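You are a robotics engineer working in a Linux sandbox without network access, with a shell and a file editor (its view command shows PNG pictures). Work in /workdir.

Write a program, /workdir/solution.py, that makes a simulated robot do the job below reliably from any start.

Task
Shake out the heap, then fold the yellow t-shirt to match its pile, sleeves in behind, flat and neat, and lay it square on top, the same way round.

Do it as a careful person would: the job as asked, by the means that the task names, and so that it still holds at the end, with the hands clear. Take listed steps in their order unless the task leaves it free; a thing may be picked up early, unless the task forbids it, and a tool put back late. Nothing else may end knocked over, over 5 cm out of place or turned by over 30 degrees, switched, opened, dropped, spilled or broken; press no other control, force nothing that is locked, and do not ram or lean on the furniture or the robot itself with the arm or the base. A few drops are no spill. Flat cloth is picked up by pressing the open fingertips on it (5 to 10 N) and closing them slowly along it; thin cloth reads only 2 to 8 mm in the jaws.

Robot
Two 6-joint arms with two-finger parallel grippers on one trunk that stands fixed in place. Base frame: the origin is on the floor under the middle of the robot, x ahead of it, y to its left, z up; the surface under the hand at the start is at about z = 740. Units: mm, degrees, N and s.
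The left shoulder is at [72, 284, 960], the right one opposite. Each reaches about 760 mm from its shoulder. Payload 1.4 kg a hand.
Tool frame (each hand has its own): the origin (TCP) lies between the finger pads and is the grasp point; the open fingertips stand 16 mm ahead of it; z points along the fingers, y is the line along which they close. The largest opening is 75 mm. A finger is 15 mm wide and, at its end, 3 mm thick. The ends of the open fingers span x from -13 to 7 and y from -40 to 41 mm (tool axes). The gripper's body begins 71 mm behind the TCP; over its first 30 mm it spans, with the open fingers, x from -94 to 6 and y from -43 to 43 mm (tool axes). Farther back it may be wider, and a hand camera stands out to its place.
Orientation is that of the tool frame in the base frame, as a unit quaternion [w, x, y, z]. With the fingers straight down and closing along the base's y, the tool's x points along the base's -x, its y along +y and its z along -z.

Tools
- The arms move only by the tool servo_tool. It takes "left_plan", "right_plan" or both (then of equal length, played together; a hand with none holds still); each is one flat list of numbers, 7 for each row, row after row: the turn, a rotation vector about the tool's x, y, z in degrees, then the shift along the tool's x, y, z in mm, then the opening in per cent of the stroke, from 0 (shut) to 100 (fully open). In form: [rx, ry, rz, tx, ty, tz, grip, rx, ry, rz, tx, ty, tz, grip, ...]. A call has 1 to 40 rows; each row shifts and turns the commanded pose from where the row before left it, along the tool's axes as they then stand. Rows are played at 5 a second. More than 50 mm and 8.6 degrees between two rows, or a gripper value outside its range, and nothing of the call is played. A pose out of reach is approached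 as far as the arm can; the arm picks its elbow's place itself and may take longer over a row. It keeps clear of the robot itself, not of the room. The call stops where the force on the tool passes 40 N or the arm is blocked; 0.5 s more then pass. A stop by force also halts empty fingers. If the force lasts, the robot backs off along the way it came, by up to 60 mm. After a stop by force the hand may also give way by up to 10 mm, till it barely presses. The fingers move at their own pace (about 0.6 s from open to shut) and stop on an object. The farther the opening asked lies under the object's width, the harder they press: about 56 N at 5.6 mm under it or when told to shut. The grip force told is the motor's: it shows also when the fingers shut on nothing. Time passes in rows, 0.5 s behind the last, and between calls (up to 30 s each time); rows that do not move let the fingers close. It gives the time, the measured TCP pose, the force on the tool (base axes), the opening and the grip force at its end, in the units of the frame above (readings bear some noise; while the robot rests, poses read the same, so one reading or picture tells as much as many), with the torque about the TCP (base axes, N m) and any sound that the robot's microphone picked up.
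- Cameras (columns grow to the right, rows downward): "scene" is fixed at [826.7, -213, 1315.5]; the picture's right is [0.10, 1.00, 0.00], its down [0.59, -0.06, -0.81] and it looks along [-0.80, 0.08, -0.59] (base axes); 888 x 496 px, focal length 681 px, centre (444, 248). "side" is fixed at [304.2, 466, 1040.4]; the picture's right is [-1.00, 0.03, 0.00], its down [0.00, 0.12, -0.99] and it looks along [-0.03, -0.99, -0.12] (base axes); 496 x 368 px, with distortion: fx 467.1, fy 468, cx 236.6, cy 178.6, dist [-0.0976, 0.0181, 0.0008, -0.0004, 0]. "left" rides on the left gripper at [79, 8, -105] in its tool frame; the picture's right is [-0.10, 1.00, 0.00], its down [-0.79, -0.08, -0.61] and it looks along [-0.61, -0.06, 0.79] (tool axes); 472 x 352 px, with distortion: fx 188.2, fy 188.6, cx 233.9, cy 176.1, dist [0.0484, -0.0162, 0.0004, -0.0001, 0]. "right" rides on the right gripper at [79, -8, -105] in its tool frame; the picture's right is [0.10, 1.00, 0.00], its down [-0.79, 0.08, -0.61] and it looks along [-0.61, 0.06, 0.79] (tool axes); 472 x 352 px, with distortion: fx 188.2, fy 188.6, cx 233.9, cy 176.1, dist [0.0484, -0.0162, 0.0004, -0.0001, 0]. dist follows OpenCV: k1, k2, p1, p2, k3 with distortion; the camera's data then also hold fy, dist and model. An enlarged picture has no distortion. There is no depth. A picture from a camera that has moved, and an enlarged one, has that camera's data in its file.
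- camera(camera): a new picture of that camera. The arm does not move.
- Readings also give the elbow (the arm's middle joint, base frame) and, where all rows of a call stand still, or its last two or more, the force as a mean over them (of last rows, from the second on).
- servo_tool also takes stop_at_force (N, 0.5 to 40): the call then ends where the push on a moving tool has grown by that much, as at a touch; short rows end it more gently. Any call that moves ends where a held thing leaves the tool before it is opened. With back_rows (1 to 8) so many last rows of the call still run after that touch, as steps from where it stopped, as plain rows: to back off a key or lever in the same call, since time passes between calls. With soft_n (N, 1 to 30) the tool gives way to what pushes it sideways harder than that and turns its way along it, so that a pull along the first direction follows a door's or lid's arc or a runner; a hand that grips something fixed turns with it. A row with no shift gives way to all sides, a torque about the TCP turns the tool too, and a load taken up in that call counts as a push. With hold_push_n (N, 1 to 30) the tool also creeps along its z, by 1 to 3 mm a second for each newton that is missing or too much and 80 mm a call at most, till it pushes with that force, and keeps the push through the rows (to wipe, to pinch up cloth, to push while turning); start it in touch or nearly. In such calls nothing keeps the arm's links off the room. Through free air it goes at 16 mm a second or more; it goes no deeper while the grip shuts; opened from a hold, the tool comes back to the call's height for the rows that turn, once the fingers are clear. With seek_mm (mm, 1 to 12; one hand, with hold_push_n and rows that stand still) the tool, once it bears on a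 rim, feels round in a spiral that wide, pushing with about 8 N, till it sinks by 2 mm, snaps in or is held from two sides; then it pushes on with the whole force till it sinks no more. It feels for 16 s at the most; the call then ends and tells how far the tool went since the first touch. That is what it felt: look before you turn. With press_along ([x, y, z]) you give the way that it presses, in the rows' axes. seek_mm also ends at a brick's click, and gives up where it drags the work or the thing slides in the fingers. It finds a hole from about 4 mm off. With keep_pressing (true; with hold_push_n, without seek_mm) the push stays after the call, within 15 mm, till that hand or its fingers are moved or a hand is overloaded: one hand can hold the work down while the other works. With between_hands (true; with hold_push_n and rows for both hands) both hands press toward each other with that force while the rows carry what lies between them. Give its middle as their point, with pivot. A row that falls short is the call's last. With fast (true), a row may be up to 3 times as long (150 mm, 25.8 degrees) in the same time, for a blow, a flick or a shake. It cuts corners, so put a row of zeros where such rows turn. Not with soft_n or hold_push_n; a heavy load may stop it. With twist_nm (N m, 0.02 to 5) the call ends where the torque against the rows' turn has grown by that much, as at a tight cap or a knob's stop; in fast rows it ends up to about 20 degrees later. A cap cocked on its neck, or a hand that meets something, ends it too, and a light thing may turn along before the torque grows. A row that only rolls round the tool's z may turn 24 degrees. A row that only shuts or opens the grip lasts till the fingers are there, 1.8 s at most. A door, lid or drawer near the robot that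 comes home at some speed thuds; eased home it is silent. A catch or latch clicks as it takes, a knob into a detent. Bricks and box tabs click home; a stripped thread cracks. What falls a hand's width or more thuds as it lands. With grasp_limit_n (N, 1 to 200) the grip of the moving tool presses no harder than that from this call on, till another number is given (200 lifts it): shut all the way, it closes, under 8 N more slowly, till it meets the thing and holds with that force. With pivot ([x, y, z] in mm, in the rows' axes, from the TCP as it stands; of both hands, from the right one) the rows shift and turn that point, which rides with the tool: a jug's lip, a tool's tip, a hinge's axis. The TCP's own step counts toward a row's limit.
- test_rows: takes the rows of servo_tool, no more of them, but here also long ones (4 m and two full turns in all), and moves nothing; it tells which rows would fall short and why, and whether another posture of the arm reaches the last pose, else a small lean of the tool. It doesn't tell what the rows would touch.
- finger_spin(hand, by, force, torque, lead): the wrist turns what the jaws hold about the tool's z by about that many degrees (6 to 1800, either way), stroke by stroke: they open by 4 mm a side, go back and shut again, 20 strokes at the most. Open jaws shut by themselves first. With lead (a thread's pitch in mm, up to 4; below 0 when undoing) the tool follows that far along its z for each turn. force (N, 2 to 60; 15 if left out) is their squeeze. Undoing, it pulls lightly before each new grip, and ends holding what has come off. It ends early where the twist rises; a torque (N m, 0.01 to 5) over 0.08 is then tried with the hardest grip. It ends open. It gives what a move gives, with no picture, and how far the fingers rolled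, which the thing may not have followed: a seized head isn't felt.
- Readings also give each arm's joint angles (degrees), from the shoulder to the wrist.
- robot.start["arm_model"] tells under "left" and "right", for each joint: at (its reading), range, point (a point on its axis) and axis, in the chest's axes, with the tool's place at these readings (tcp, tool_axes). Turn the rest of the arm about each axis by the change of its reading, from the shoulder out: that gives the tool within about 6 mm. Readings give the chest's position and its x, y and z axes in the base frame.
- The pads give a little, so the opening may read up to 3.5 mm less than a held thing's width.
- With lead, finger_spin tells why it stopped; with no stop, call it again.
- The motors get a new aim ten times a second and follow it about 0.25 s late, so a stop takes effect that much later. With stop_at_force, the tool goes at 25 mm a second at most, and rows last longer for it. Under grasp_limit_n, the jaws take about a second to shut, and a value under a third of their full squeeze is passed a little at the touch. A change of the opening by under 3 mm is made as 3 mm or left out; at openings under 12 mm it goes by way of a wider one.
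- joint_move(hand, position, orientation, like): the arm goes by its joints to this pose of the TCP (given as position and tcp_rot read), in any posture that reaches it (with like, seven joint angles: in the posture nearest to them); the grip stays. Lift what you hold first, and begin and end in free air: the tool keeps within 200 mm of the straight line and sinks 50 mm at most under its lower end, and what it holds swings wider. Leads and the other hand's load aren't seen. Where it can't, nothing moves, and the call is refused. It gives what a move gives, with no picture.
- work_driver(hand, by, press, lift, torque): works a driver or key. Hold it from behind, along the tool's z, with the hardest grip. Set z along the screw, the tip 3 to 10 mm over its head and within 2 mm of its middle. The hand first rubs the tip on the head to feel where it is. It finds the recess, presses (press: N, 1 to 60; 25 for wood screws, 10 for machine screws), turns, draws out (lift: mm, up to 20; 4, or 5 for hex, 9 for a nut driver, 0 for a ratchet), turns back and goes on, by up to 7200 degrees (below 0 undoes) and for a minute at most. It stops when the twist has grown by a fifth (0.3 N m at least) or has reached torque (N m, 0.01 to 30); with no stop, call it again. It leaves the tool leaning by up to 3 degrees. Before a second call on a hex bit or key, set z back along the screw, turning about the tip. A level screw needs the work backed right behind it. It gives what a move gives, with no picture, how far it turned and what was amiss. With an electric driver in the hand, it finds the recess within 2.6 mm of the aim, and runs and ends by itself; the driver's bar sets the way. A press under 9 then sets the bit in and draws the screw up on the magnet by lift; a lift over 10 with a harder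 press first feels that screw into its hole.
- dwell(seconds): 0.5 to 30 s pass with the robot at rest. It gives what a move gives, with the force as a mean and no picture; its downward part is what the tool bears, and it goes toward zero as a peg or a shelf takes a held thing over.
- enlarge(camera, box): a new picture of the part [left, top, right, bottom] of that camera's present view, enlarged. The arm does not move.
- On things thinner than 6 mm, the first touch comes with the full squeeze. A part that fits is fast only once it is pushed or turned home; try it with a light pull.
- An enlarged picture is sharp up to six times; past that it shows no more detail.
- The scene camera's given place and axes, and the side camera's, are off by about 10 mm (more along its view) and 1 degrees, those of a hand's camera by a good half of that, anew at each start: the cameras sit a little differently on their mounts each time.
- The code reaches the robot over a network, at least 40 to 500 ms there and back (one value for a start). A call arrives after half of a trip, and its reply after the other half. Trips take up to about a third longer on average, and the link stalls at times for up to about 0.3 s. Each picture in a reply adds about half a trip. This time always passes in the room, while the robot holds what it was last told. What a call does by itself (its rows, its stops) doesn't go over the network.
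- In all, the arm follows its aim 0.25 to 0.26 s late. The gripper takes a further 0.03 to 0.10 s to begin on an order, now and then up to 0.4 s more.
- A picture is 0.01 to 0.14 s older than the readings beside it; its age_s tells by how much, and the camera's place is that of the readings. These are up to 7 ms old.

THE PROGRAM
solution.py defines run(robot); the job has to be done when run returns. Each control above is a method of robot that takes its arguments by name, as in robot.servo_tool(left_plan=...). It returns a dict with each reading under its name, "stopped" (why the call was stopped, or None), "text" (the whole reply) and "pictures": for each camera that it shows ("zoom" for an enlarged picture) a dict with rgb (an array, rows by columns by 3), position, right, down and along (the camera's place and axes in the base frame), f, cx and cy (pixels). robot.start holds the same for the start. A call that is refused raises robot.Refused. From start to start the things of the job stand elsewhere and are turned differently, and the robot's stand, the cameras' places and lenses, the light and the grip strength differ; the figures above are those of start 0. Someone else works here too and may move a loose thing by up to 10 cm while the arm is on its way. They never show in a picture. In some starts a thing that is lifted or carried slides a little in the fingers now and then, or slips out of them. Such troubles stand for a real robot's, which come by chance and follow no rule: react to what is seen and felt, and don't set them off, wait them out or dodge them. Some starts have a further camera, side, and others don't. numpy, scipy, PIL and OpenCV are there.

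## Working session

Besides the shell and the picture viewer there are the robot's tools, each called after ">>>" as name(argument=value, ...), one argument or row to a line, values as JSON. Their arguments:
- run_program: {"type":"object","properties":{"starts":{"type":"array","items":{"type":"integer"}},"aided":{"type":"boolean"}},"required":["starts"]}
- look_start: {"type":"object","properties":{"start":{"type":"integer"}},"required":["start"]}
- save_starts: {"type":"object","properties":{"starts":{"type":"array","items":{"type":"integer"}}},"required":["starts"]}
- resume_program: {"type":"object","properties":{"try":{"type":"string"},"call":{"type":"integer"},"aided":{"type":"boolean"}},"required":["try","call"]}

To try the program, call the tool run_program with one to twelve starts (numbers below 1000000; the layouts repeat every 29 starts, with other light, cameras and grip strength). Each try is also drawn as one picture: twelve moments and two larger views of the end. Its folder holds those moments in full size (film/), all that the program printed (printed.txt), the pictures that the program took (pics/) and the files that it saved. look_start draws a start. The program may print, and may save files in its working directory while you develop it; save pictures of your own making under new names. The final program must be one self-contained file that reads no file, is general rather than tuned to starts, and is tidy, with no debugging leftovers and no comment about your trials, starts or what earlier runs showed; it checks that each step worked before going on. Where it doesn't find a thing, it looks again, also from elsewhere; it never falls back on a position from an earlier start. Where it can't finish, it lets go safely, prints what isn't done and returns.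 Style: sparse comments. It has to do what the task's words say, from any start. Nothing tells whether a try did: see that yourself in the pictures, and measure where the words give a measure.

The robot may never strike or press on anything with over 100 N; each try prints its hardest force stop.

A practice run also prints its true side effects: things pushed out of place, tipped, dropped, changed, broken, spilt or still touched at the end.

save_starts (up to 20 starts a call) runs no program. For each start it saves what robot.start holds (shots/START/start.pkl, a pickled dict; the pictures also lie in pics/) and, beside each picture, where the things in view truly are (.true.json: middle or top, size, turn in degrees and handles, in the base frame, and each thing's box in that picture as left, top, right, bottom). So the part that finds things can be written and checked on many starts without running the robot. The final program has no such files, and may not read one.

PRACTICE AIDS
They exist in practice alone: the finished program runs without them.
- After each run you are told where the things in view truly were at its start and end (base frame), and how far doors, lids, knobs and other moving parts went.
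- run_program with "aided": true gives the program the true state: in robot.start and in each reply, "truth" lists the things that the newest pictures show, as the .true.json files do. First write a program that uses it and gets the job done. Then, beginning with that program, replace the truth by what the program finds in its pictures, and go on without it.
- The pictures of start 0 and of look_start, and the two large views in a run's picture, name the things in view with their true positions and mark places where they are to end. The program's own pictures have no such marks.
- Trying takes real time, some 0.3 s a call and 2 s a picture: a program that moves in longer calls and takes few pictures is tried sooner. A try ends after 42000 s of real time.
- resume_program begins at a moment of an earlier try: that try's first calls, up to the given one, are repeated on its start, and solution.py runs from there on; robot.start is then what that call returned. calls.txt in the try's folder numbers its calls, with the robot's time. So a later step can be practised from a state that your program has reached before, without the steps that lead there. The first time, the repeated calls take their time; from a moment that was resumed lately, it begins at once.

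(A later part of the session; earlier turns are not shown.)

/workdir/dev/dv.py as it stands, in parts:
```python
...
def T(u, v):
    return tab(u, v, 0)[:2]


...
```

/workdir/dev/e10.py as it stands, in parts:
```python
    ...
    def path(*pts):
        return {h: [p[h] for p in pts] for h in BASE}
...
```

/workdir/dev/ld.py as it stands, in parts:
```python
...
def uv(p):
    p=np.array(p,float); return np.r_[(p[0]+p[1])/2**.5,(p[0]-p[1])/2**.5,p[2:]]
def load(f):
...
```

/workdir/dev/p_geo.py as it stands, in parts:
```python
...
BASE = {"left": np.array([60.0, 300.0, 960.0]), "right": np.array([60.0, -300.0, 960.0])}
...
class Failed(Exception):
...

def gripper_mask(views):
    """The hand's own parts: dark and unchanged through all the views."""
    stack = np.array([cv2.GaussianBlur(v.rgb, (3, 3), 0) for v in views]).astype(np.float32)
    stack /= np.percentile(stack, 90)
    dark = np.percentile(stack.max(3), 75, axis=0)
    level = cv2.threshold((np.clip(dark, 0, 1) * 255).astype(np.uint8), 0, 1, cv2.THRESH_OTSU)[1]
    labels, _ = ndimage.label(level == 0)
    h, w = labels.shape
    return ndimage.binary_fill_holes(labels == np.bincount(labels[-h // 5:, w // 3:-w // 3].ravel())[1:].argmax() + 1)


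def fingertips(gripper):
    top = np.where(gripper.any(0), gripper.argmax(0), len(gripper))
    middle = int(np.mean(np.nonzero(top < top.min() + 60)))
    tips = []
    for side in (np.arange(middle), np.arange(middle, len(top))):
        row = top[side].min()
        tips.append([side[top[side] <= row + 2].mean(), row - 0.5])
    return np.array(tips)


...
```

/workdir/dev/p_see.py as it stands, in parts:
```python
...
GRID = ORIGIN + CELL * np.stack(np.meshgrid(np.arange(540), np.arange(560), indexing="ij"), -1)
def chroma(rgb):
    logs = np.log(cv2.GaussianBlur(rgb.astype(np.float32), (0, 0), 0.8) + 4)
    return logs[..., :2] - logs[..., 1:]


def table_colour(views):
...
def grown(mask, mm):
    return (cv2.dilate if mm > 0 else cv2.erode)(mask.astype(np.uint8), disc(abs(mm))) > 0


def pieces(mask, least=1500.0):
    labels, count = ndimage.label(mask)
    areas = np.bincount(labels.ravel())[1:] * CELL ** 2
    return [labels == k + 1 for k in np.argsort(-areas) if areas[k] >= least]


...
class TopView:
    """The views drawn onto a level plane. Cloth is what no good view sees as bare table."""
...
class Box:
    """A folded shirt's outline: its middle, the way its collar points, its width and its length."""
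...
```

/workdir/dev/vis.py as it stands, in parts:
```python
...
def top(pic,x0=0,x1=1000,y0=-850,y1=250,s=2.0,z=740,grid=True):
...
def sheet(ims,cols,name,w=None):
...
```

View /workdir/v/a.jpg

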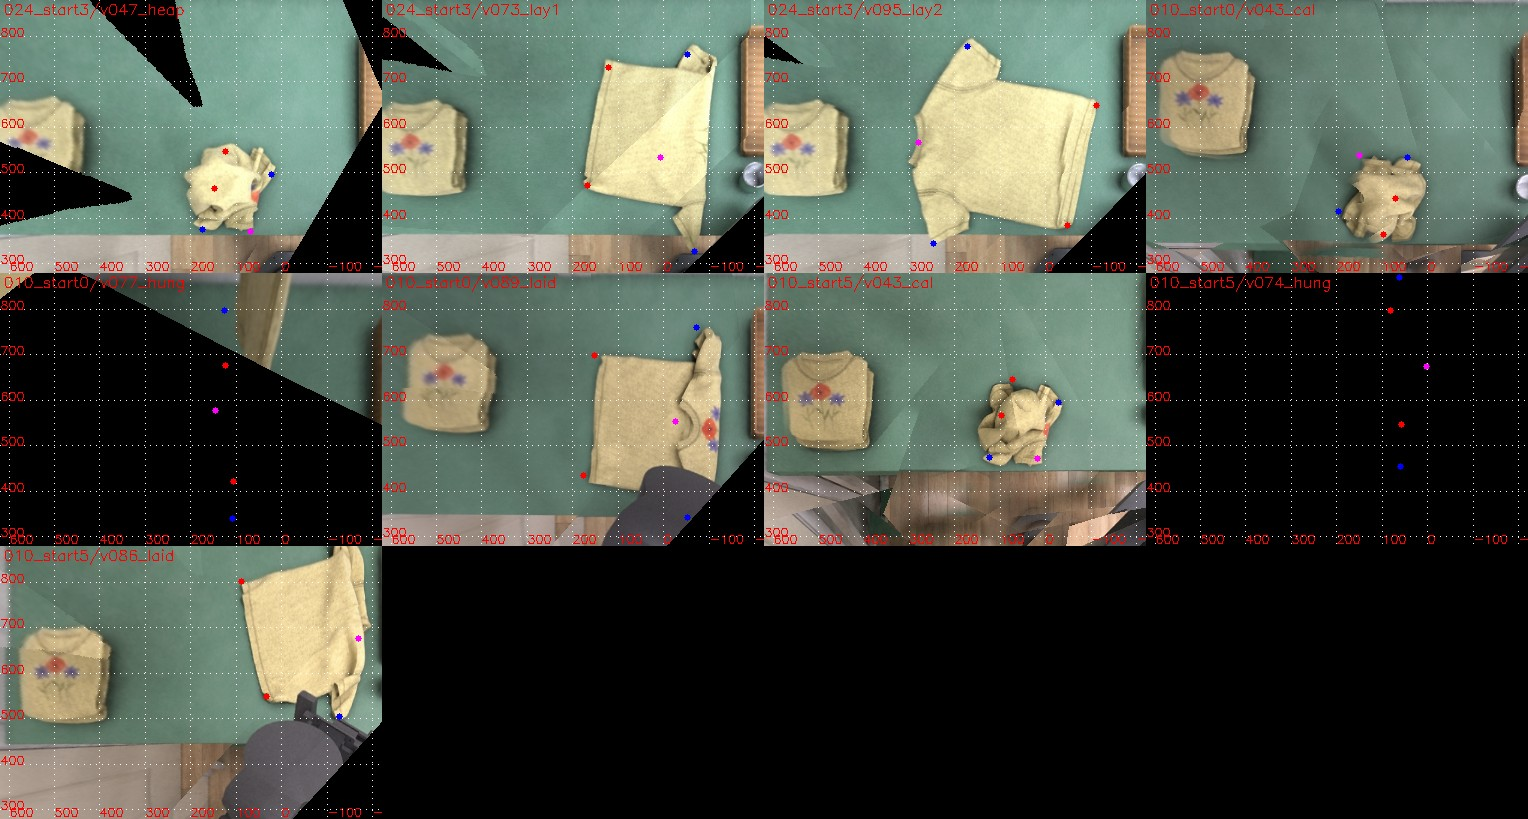

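```bash
cd /workdir/dev; cat ld.py | head -60; cat > t_b19.py <<'EOF'
from ld import *
ims=[]
for f in ['031_start19','031_start12','010_start19','031_start5']:
    V=load('/workdir/runs/%s/v043_cal.pkl'%f)['views']
    c=table_colour(V); top=TopView(V,c); raised=TopView(V,c,30)
    print(f,[(uv(GRID[m].mean(0)).round(),m.sum()*4,round((raised.yellow&m).sum()/m.sum(),2),round(Box(m,T(0,1)).fill,2)) for m in pieces(raised.cloth,4000)])
    im=raised.rgb.clip(0,255).astype(np.uint8).copy()
    tab_=pieces(grown(grown(top.surely_table,-4),4))[0]
    for m,col in((raised.cloth,(255,0,0)),(tab_,(0,0,255))):
        cv2.drawContours(im,cv2.findContours(m.astype(np.uint8),cv2.RETR_LIST,cv2.CHAIN_APPROX_NONE)[0],-1,col)
    ims.append(cv2.resize(im,None,fx=.7,fy=.7))
cv2.imwrite('/workdir/v/a.jpg',np.hstack(ims)[...,::-1])
EOF
python3 t_b19.py
```

```text
import pickle,glob,os,sys
import numpy as np, cv2
from vis import sheet
src=''.join(open('/workdir/dev/'+f).read() for f in ('p_geo.py','p_rig.py','p_see.py','p_job.py') if os.path.exists('/workdir/dev/'+f))
exec(compile(src,'lib','exec'))
np.set_printoptions(precision=1,suppress=True,linewidth=200)
def tab(u,v,z=740): return np.array([(u+v)/2**.5,(u-v)/2**.5,z])
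def uv(p):
    p=np.array(p,float); return np.r_[(p[0]+p[1])/2**.5,(p[0]-p[1])/2**.5,p[2:]]
def load(f):
    d=pickle.load(open(f,'rb'))
    cal={}
    for h,c in d['cal'].items():
        cal[h]=Calibration(h); cal[h].__dict__.update(c)
        if 'gripper' in c: cal[h].clear=ndimage.binary_erosion(~c['gripper'],iterations=4)
    V=[]
    old=cal['right'].x[12]>.2 and 'gripper' in d['cal']['right']
    if old:
        X=pickle.load(open('/workdir/dev/newcal.pkl','rb'))[int(f.split('start')[1].split('/')[0])]
        for h in cal: cal[h].x=X[h]
    for x in d['views']:
        v=View.__new__(View); v.__dict__.update(x); V.append(v)
        if old: cal[v.hand].correct(v)
        if not hasattr(v,'clear'):
            v.clear=cal[v.hand].clear
    d['views']=V; d['cal']=cal
    return d
def tmosaic(views,u0=-250,u1=620,v0=280,v1=980,s=1.5,z=743):
    # table frame picture: u to the left, v upward (as the robot sees it)
    Vv,U=np.meshgrid(np.arange(v1,v0,-s),np.arange(u1,u0,-s),indexing='ij')
    P=np.stack([(U+Vv)/2**.5,(U-Vv)/2**.5,U*0+z],-1)
    out=np.zeros(U.shape+(3,),np.float32); W=np.zeros(U.shape,np.float32)
    for v in views:
        px=v.project(P).astype(np.float32)
        im=cv2.remap(v.rgb,px[...,0],px[...,1],cv2.INTER_LINEAR).astype(np.float32)
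        ok=cv2.remap(v.clear.astype(np.uint8),px[...,0],px[...,1],cv2.INTER_NEAREST)>0
        d=P-v.p; r=np.linalg.norm(d,axis=-1)
        w=ok*((-d[...,2]/r)**2*400/r*(v.K[0,0]/188)**.3)**20
        out+=im*w[...,None]; W+=w
    im=(out/np.maximum(W,1e-30)[...,None]).astype(np.uint8)
    def pt(p):
        q=uv(p); return int((u1-q[0])/s),int((v1-q[1])/s)
    for u in range(int(np.ceil(u0/100))*100,u1,100):
        c=int((u1-u)/s); im[::6,c:c+1]=(255,255,255); cv2.putText(im,str(u),(c,im.shape[0]-3),0,.4,(255,0,0))
    for v in range(int(np.ceil(v0/100))*100,v1,100):
        r=int((v1-v)/s); im[r:r+1,::6]=(255,255,255); cv2.putText(im,str(v),(0,r),0,.4,(255,0,0))
    return im,pt
def drawn(f,truth=True,**kw):
    d=load(f); im,pt=tmosaic(d['views'],**kw)
    t=d['truth'].get('yellow t-shirt')
    if truth and t and 'own_corners' in t:
        for k,c in enumerate(t['own_corners']+[t['neck']]): cv2.circle(im,pt(c),3,[(255,0,0),(255,0,0),(0,0,255),(0,0,255),(255,0,255)][k],-1)
    cv2.putText(im,f.split('runs/')[-1][:-4],(3,14),0,.5,(255,0,0),1)
    return im

def uvview(img,u0=-250,u1=620,v0=280,v1=980,s=1.5):
    Vv,U=np.meshgrid(np.arange(v1,v0,-s),np.arange(u1,u0,-s),indexing='ij')
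    P=(np.stack([(U+Vv)/2**.5,(U-Vv)/2**.5],-1)-ORIGIN)/CELL
    im=cv2.remap(np.clip(img,0,255).astype(np.uint8),P[...,1].astype(np.float32),P[...,0].astype(np.float32),cv2.INTER_LINEAR)
    def pt(p):Traceback (most recent call last):
  File "/workdir/dev/t_b19.py", line 6, in <module>
    print(f,[(uv(GRID[m].mean(0)).round(),m.sum()*4,round((raised.yellow&m).sum()/m.sum(),2),round(Box(m,T(0,1)).fill,2)) for m in pieces(raised.cloth,4000)])
                                                                                                         ^
NameError: name 'T' is not defined
```

View /workdir/v/a.jpg

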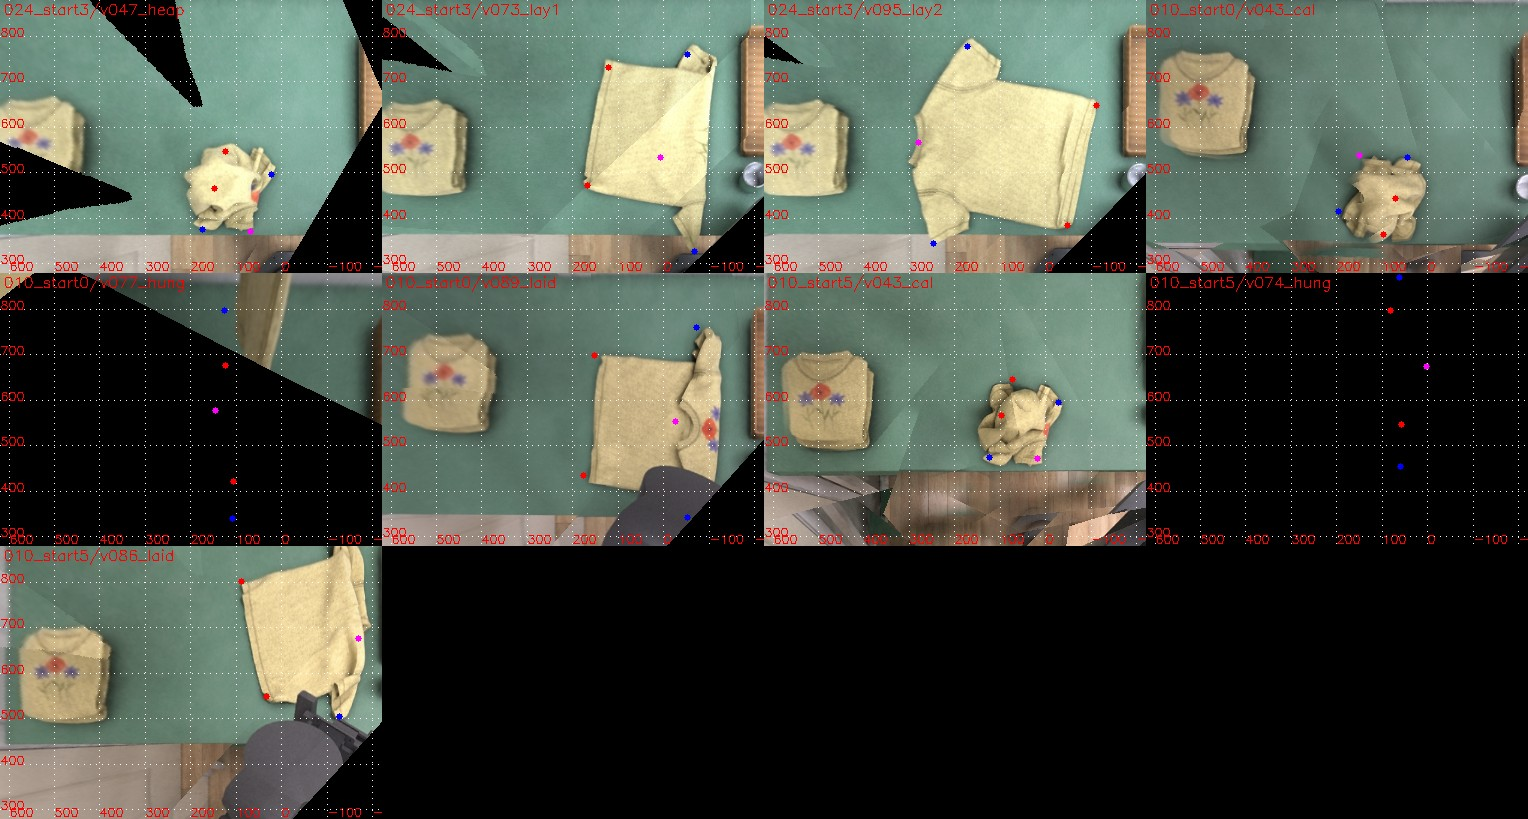

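```bash
cd /workdir/dev; echo 'def T(u,v): return tab(u,v)[:2]' >> ld.py; python3 t_b19.py
```

```text
031_start19 [(array([-10., 506.]), np.int64(10100), np.float64(0.98), np.float64(0.84)), (array([387., 663.]), np.int64(5636), np.float64(0.8), np.float64(0.76))]
031_start12 [(array([438., 491.]), np.int64(28540), np.float64(0.93), np.float64(0.96)), (array([ 99., 444.]), np.int64(19188), np.float64(0.98), np.float64(0.87))]
010_start19 [(array([376., 686.]), np.int64(31240), np.float64(0.91), np.float64(0.94)), (array([ 15., 498.]), np.int64(19964), np.float64(0.99), np.float64(0.88))]
031_start5 [(array([449., 586.]), np.int64(28560), np.float64(0.91), np.float64(0.95)), (array([ 59., 549.]), np.int64(19804), np.float64(0.98), np.float64(0.87))]
```

View /workdir/v/a.jpg

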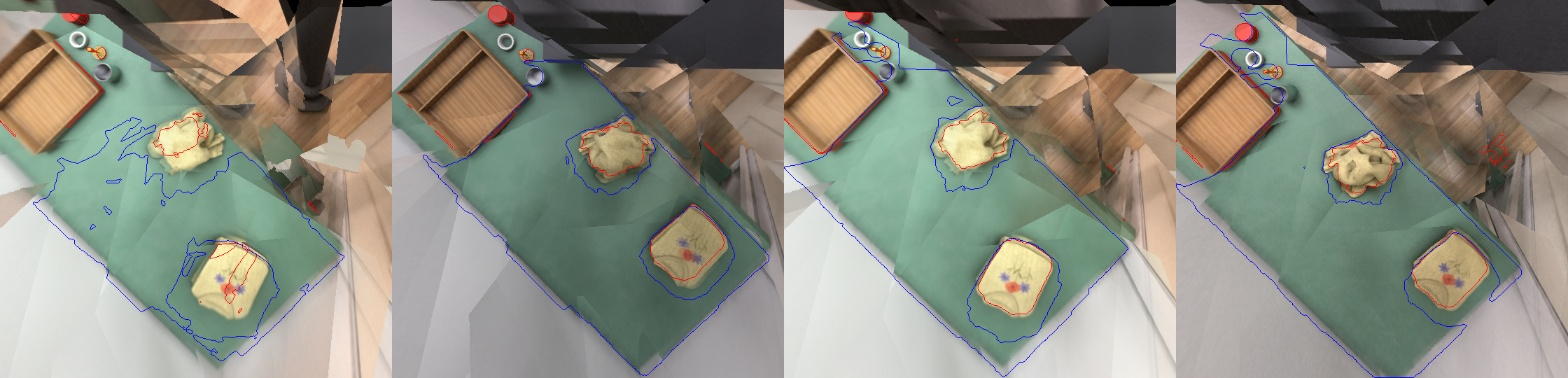

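```bash
cd /workdir/dev; cat ../runs/031_start19/log.txt | head; cat > t_b19.py <<'EOF'
from ld import *
for f in ['031_start19','031_start12','031_start5']:
    d=load('/workdir/runs/%s/v043_cal.pkl'%f)
    for h,c in d['cal'].items(): print(f,h,c.x)
d=load('/workdir/runs/031_start19/v043_cal.pkl')
ims=[]
for h in BASE:
    own=[v for v in d['views'] if v.hand==h]
    g=gripper_mask(own); print(fingertips(g))
    for v in own[:4]:
        im=v.rgb.copy(); cv2.drawContours(im,cv2.findContours(g.astype(np.uint8),cv2.RETR_LIST,cv2.CHAIN_APPROX_NONE)[0],-1,(255,0,0)); ims.append(cv2.resize(im,None,fx=.7,fy=.7))
    for v in own: print(v.q)
sheet(ims,4,'a')
EOF
python3 t_b19.py
```

```text
031_start19 left [  1.6   0.    1.9   8.1  -2.1   1.8 -87.1  -4.7 -68.6   0.3  -0.6  -0.7   0.    0.1   0.6  -0.6]
031_start19 right [-0.  -0.  -0.5 -0.5 -0.2  4.2  1.3 -5.4 -4.1 -0.  -0.6  0.1 -0.  -0.   0.6 -0.5]
031_start12 left [-0.7  0.   0.6  0.3  0.8 -2.7  1.1  0.3 -7.3 -0.1 -0.3 -0.1  0.   0.   0.6 -0.6]
031_start12 right [-0.   0.   0.3  4.1  0.9  5.3 -1.2  1.3 -3.2 -0.5  0.1  0.1  0.   0.   0.6 -0.5]
031_start5 left [ 0.6  0.   0.6  0.9 -0.9  0.7  4.8  2.9 -0.3 -0.2  0.1 -0.   0.   0.   0.6 -0.6]
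031_start5 right [ -0.    0.   -0.2   1.8   1.    4.3   8.6   0.4 -10.7   0.2  -0.2   0.    0.    0.    0.6  -0.6]
[[180.5  -0.5]
 [278.5  -0.5]]
[-45.2  19.1  77.2  68.3   0.   -0.6]
[-38.8  38.9  54.6  62.  -21.2  63.1]
[-49.   38.7  63.8  42.9  -9.6  98.7]
[-59.   54.   36.1  49.5  12.4   7. ]
[-65.6  48.4  38.6  66.4  21.7 -53.5]
[-60.9  15.2  76.2  63.    9.8 -93.5]
[-44.9  12.5  64.4  68.2 -20.9 -11.5]
[-53.9  42.6  61.4  60.2   0.5  22.5]
[[188.5 149.5]
 [291.5 158.5]]
[-29.8   0.   99.5  80.1   0.1  -0.2]
[-27.9  13.9  81.   80.6  15.2 -52.5]
[-25.4  33.6  62.8  74.8  20.3 -98. ]
[ -3.7  43.8  52.6  58.3  -1.3 -56.2]
[ 10.3  48.8  39.7  57.  -17.9   4.5]
[ 24.1  35.2  56.   67.2 -16.1  51.6]
[ 31.7  12.   85.1  75.9 -26.  102.4]
[ 3.6 -2.8 93.1 79.2  1.  39. ]
[ 0.1 -4.  74.5 78.4  0.2  0.5]
[ -1.7 -24.  124.1  71.3  23.5 -37.2]
[ -2.7 -13.5 126.   62.6 -21.5  37.8]
[-0.3 31.7 74.7 84.1 -0.   0.3]
```

View /workdir/v/a.jpg

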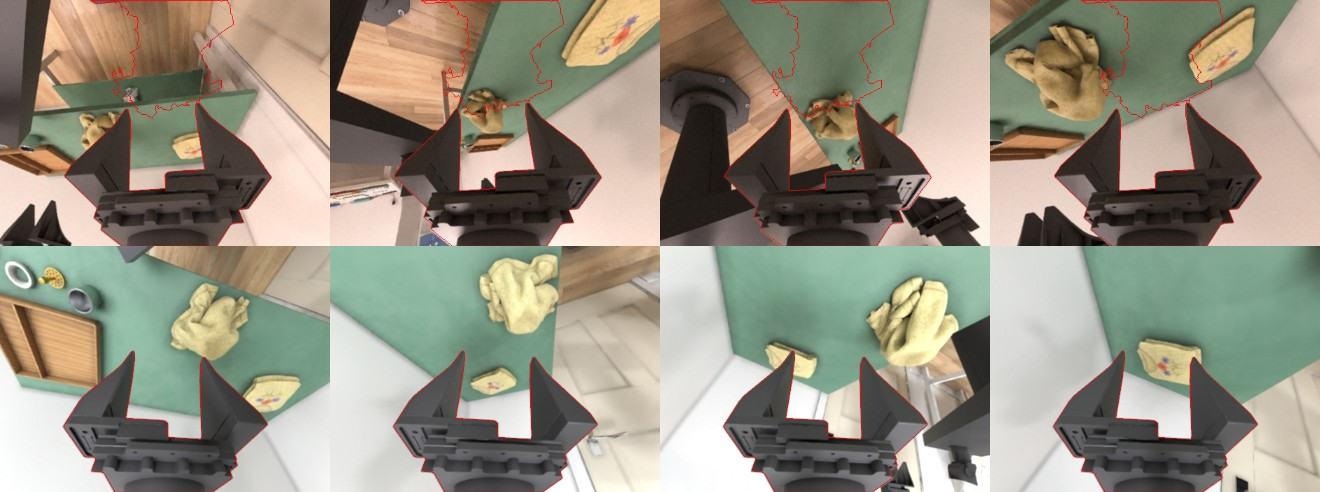

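```bash
cd /workdir/dev; cp p_*.py old/ 2>/dev/null; python3 - <<'EOF'
import re
s=open('p_geo.py').read()
a=s.index('def gripper_mask'); b=s.index('def fingertips')
s=s[:a]+'''def gripper_mask(views):
    """The hand's own parts: dark in all the views, and no higher in them than the fingertips can be."""
    stack = np.array([cv2.GaussianBlur(v.rgb, (3, 3), 0) for v in views]).astype(np.float32)
    light = np.percentile(stack.max(3), 85, axis=0)
    h, w = light.shape
    own = light[-h // 4:, w // 3:-w // 3]
    dark = light < 0.55 * np.percentile(own, 70) + 0.45 * np.percentile(light[:h // 3], 30)
    dark[:h // 3] = False
    labels, _ = ndimage.label(dark)
    return ndimage.binary_fill_holes(labels == np.bincount(labels[-h // 5:, w // 3:-w // 3].ravel())[1:].argmax() + 1)


'''+s[b:]
open('p_geo.py','w').write(s)
EOF
cat > t_b19.py <<'EOF'
from ld import *
old={}; exec(open('old/p_geo.py').read(),old)
def tc(views):
    tints = np.vstack([chroma(v.rgb)[v.clear][::7] for v in views])
    colour = np.median(tints[tints[:, 0] < np.percentile(tints[:, 0], 20)], axis=0)
    for _ in range(4):
        colour = tints[np.linalg.norm(tints - colour, axis=1) < 0.06].mean(0)
    return colour
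ims=[]
for f in sorted(glob.glob('/workdir/runs/0[13]*/v043_cal.pkl')):
    d=load(f); row=f[14:26]
    for h in BASE:
        own=[v for v in d['views'] if v.hand==h]
        g=gripper_mask(own); t=fingertips(g)
        for v in own: v.clear=ndimage.binary_erosion(~g,iterations=4)
        row+=' | %s %s %s'%(t.ravel(),(t-old['fingertips'](old['gripper_mask'](own))).ravel(),(tc(own)*100))
    print(row)
EOF
python3 t_b19.py
```

```text
010_start0/v | [214.2 116.5 370.  116.5] [ 35.7 -43.   70.  -32. ] [-24.5  12.3] | [176.5 150.5 279.  159.5] [ 0.   1.  -0.5  0. ] [-22.7  10.3]
010_start1/v | [176.5 155.5 281.5 146.5] [0. 0. 0. 1.] [-24.9  11. ] | [180.5 150.5 287.  159.5] [0.  1.  0.5 1. ] [-25.2  10.5]
010_start19/ | [180.  155.5 282.5 146.5] [-0.5  1.   0.   2. ] [-14.6  21.5] | [189.  149.5 291.5 158.5] [0.5 0.  0.  0. ] [-26.   14.1]
010_start3/v | [177.5 165.5 285.5 156.5] [-0.5  1.   0.5  1. ] [-21.7  13.7] | [185.  157.5 290.  167.5] [0.  0.  0.5 1. ] [-28.2  10.5]
010_start4/v | [175.  164.5 285.5 154.5] [0.5 1.  0.5 1. ] [-20.8  12.7] | [182.5 153.5 294.  164.5] [ 0.5  0.  -0.5  1. ] [-24.9  10.5]
010_start5/v | [177.5 167.5 283.5 158.5] [-1.  1.  0.  1.] [-23.1  13.2] | [183.5 154.5 280.5 162.5] [-0.5  1.   0.   0. ] [-22.   13.1]
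031_start0/v | [216.9 116.5 379.1 116.5] [ 38.4 -43.   79.1 -32. ] [-24.5  12.3] | [176.5 150.5 279.  159.5] [ 0.   1.  -0.5  0. ] [-22.7  10.3]
031_start12/ | [182.5 156.5 285.5 148.5] [0. 1. 0. 1.] [-21.4  13.9] | [178.  149.5 282.5 157.5] [0. 0. 0. 1.] [-24.9  11.8]
031_start19/ | [180.  155.5 282.5 146.5] [ -0.5 156.    4.  147. ] [-14.6  21.5] | [188.5 149.5 291.5 158.5] [0. 0. 0. 0.] [-26.   14.1]
031_start4/v | [175.  164.5 285.5 154.5] [0.  1.  0.5 1. ] [-20.8  12.6] | [182.5 153.5 294.  164.5] [0.5 0.  0.  1. ] [-24.9  10.5]
031_start5/v | [177.5 167.5 283.5 158.5] [-1.  1.  0.  1.] [-23.1  13.2] | [184.  154.5 280.5 162.5] [0. 1. 0. 0.] [-22.   13.1]
031_start7/v | [182.  164.5 282.5 156.5] [-0.5  0.   0.   0. ] [-23.9  12. ] | [174.5 153.5 279.5 163.5] [0.  0.  0.5 1. ] [-22.2  12.3]
```

```bash
cd /workdir/dev; python3 - <<'EOF'
s=open('p_geo.py').read()
a=s.index('def gripper_mask'); b=s.index('def fingertips')
s=s[:a]+'''def gripper_mask(views):
    """The hand's own parts: what is dark in all the views and joins the lower edge, but not the upper third."""
    light = np.percentile([cv2.GaussianBlur(v.rgb, (3, 3), 0).max(2) for v in views], 85, axis=0)
    h, w = light.shape
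    own, room = np.percentile(light[-h // 4:, w // 3:-w // 3], 70), np.percentile(light[:h // 3], 30)
    for share in (0.45, 0.37, 0.29, 0.21, 0.13):
        labels, _ = ndimage.label(light < own + share * (room - own))
        mask = ndimage.binary_fill_holes(labels == np.bincount(labels[-h // 5:, w // 3:-w // 3].ravel())[1:].argmax() + 1)
        apart = np.abs(np.diff(fingertips(mask), axis=0))[0]
        if not mask[:h // 3].any() and abs(apart[0] / views[0].K[0, 0] - 0.55) < 0.08 and abs(apart[1] - 9) < 6:
            return mask
    raise Failed("a hand camera does not show its fingers")


'''+s[b:]
open('p_geo.py','w').write(s)
EOF
python3 t_b19.py | cut -c1-150; cat > t.py <<'EOF'
from ld import *
ims=[]
for f in ('010_start0','031_start19'):
  d=load('/workdir/runs/%s/v043_cal.pkl'%f)
  for h in BASE:
    views=[v for v in d['views'] if v.hand==h]
    light = np.percentile([cv2.GaussianBlur(v.rgb, (3, 3), 0).max(2) for v in views], 85, axis=0)
    im=np.dstack([light]*3).astype(np.uint8)
    cv2.drawContours(im,cv2.findContours(gripper_mask(views).astype(np.uint8),cv2.RETR_LIST,cv2.CHAIN_APPROX_NONE)[0],-1,(255,0,0))
    ims.append(cv2.resize(im,None,fx=.7,fy=.7))
sheet(ims,4,'a')
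EOF
python3 t.py
```

```text
Traceback (most recent call last):
  File "/workdir/dev/t_b19.py", line 14, in <module>
    g=gripper_mask(own); t=fingertips(g)
  File "lib", line 251, in gripper_mask
ld.Failed: a hand camera does not show its fingers
Traceback (most recent call last):
  File "/workdir/dev/t.py", line 9, in <module>
    cv2.drawContours(im,cv2.findContours(gripper_mask(views).astype(np.uint8),cv2.RETR_LIST,cv2.CHAIN_APPROX_NONE)[0],-1,(255,0,0))
                                         ~~~~~~~~~~~~^^^^^^^
  File "lib", line 251, in gripper_mask
ld.Failed: a hand camera does not show its fingers
```

View /workdir/v/a.jpg

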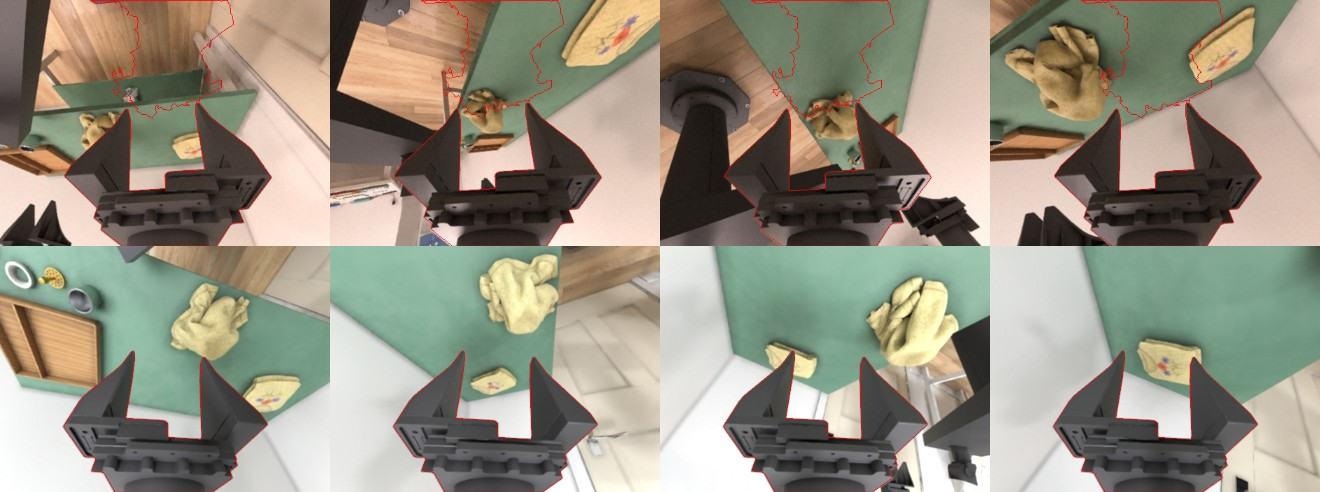

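```bash
cd /workdir/dev; cat > t.py <<'EOF'
from ld import *
for f in ('010_start0','031_start19'):
  d=load('/workdir/runs/%s/v043_cal.pkl'%f)
  for hd in BASE:
    views=[v for v in d['views'] if v.hand==hd]
    light = np.percentile([cv2.GaussianBlur(v.rgb, (3, 3), 0).max(2) for v in views], 85, axis=0)
    h,w=light.shape
    own, room = np.percentile(light[-h // 4:, w // 3:-w // 3], 70), np.percentile(light[:h // 3], 30)
    print(f,hd,own,room,views[0].K[0,0],light.shape,light[200:340:20,170].round(),light[200:340:20,300].round(), np.percentile(light[-h // 4:, w // 3:-w // 3],[10,30,50,70,90]))
    for share in (0.45, 0.29, 0.13):
        labels, _ = ndimage.label(light < own + share * (room - own))
        mask = ndimage.binary_fill_holes(labels == np.bincount(labels[-h // 5:, w // 3:-w // 3].ravel())[1:].argmax() + 1)
        print('  ',share,fingertips(mask).ravel(),mask.sum())
EOF
python3 t.py
```

```text
010_start0 left 213.5 149.6 188.2 (352, 472) [53. 51. 52. 52. 51. 51. 47.] [147. 212. 200. 212. 218.  49.  60.] [ 33.   53.   60.6 213.5 228.3]
   0.45 [200.8  -0.5 377.1  -0.5] 109208
   0.29 [119.4  -0.5 353.   -0.5] 121647
   0.13 [118.6  -0.5 353.   -0.5] 134810
010_start0 right 73.35 150.9 188.2 (352, 472) [ 67.  70. 212.  65.  63.  75.  61.] [63. 66. 60. 52. 82. 63. 60.] [50.  60.7 67.8 73.3 89.7]
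   0.45 [176.5 150.5 279.  159.5] 31197
   0.29 [176.5 150.5 279.  159.5] 30205
   0.13 [177.  150.5 279.  160.5] 27841
031_start19 left 77.4 157.70000000000002 188.2 (352, 472) [58. 54. 56. 55. 54. 78. 50.] [70. 70. 67. 60. 34. 52. 90.] [ 40.5  54.3  63.6  77.4 111.7]
   0.45 [180.  155.5 282.5 146.5] 29019
   0.29 [179.5 156.5 283.  146.5] 28172
   0.13 [180.  156.5 283.  147.5] 27040
031_start19 right 91.75 190.4 188.2 (352, 472) [77. 78. 75. 75. 79. 94. 68.] [70. 67. 65. 64. 67. 72. 50.] [ 54.4  68.   75.8  91.8 115. ]
   0.45 [188.5 149.5 291.5 158.5] 30440
   0.29 [189.  149.5 291.  158.5] 29368
   0.13 [188.  150.5 291.5 159.5] 26901
```

```bash
cd /workdir/dev; cat > t.py <<'EOF'
from ld import *
d=load('/workdir/runs/031_start0/v043_cal.pkl')
views=[v for v in d['views'] if v.hand=='left']
sheet([cv2.resize(v.rgb,None,fx=.6,fy=.6) for v in views],4,'a')
EOF
python3 t.py
```

```text
(no output)
```

View /workdir/v/a.jpg

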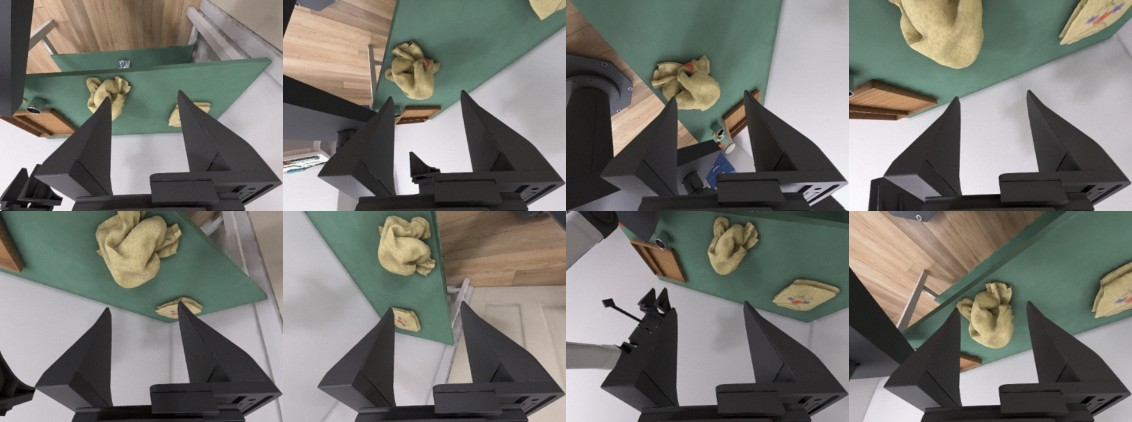

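```bash
cd /workdir/dev; python3 - <<'EOF'
s=open('p_geo.py').read()
s=s.replace("w // 3:-w // 3], 70), np.percentile(light[:h // 3], 30)","w // 3:-w // 3], 35), np.percentile(light[:h // 3], 30)")
s=s.replace("(0.45, 0.37, 0.29, 0.21, 0.13)","(0.48, 0.4, 0.32, 0.24, 0.16)")
s=s.replace("""        apart = np.abs(np.diff(fingertips(mask), axis=0))[0]
        if not mask[:h // 3].any() and abs(apart[0] / views[0].K[0, 0] - 0.55) < 0.08 and abs(apart[1] - 9) < 6:
            return mask
""","""        if not mask[:h // 3].any():
            apart = np.abs(np.diff(fingertips(mask), axis=0))[0]
            if 0.42 < apart[0] / views[0].K[0, 0] < 0.75 and 0.03 < apart[1] / apart[0] < 0.15:
                return mask
""")
open('p_geo.py','w').write(s)
EOF
python3 t_b19.py | cut -c1-150; python3 - <<'EOF'
import sys; sys.path.insert(0,'/workdir/dev')
from ld import *
for s in (0,4,7):
    d=load('/workdir/runs/031_start%d/v043_cal.pkl'%s)
    for h,c in d['cal'].items(): print(s,h,c.x, [v.K[0,0] for v in d['views'] if v.hand==h][0])
EOF
```

```text
010_start0/v | [178.5 160.5 300.  149.5] [0. 1. 0. 1.] [-24.5  12.2] | [176.5 150.5 279.  159.5] [ 0.   1.  -0.5  0. ] [-22.7  10.3]
010_start1/v | [176.5 155.5 282.  146.5] [0.  0.  0.5 1. ] [-24.9  11. ] | [180.5 150.5 287.  159.5] [0.  1.  0.5 1. ] [-25.2  10.5]
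010_start19/ | [180.  155.5 283.  146.5] [-0.5  1.   0.5  2. ] [-14.6  21.5] | [189.  149.5 291.  158.5] [ 0.5  0.  -0.5  0. ] [-26.   14.1]
010_start3/v | [177.5 165.5 285.5 156.5] [-0.5  1.   0.5  1. ] [-21.7  13.7] | [184.5 158.5 290.  167.5] [-0.5  1.   0.5  1. ] [-28.2  10.5]
010_start4/v | [175.  164.5 285.  154.5] [0.5 1.  0.  1. ] [-20.8  12.7] | [182.5 153.5 294.5 164.5] [0.5 0.  0.  1. ] [-24.9  10.5]
010_start5/v | [178.  167.5 284.  158.5] [-0.5  1.   0.5  1. ] [-23.1  13.2] | [184.  154.5 280.5 162.5] [0. 1. 0. 0.] [-22.   13.1]
031_start0/v | [178.5 160.5 300.  149.5] [0. 1. 0. 1.] [-24.5  12.2] | [176.5 150.5 279.  159.5] [ 0.   1.  -0.5  0. ] [-22.7  10.3]
031_start12/ | [182.  156.5 285.5 148.5] [-0.5  1.   0.   1. ] [-21.4  13.9] | [178.  149.5 282.5 157.5] [0. 0. 0. 1.] [-24.9  11.8]
031_start19/ | [180.  155.5 283.  146.5] [ -0.5 156.    4.5 147. ] [-14.6  21.5] | [189.  149.5 291.  158.5] [ 0.5  0.  -0.5  0. ] [-26.   14.1]
031_start4/v | [175.  164.5 285.5 154.5] [0.  1.  0.5 1. ] [-20.8  12.6] | [182.5 153.5 294.5 164.5] [0.5 0.  0.5 1. ] [-24.9  10.5]
031_start5/v | [177.5 167.5 284.  158.5] [-1.   1.   0.5  1. ] [-23.1  13.2] | [184.  154.5 280.5 162.5] [0. 1. 0. 0.] [-22.   13.1]
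031_start7/v | [182.  164.5 282.5 156.5] [-0.5  0.   0.   0. ] [-23.9  12. ] | [174.5 154.5 279.  163.5] [0. 1. 0. 1.] [-22.2  12.3]
0 left [-0.8  0.   0.6  0.3 -1.1 -0.9 -7.8 -3.5 12.6  0.1 -0.5  0.1  0.   0.   0.6 -0.5] 188.2
0 right [-0.   0.   0.4  4.2 -1.2 -3.6  1.8  3.6 -5.5  0.   0.1 -0.1  0.   0.   0.6 -0.5] 188.2
4 left [-0.5  0.   0.1  0.3  1.7  0.8 -1.2  4.3  3.8  0.5  0.3  0.1  0.  -0.   0.6 -0.5] 188.2
4 right [ 0.   0.   0.1  0.7 -0.6 -2.3 -2.6 -2.6  6.3  0.4 -0.   0.   0.   0.   0.6 -0.6] 188.2
7 left [ 1.2  0.  -0.   0.8 -0.9  4.1  6.5  2.3 -6.1 -0.1  0.3 -0.   0.  -0.   0.6 -0.5] 188.2
7 right [ 0.   0.  -0.3 -0.3  0.   1.   2.4  4.6 -1.1  0.1 -0.   0.   0.  -0.   0.6 -0.6] 188.2
```

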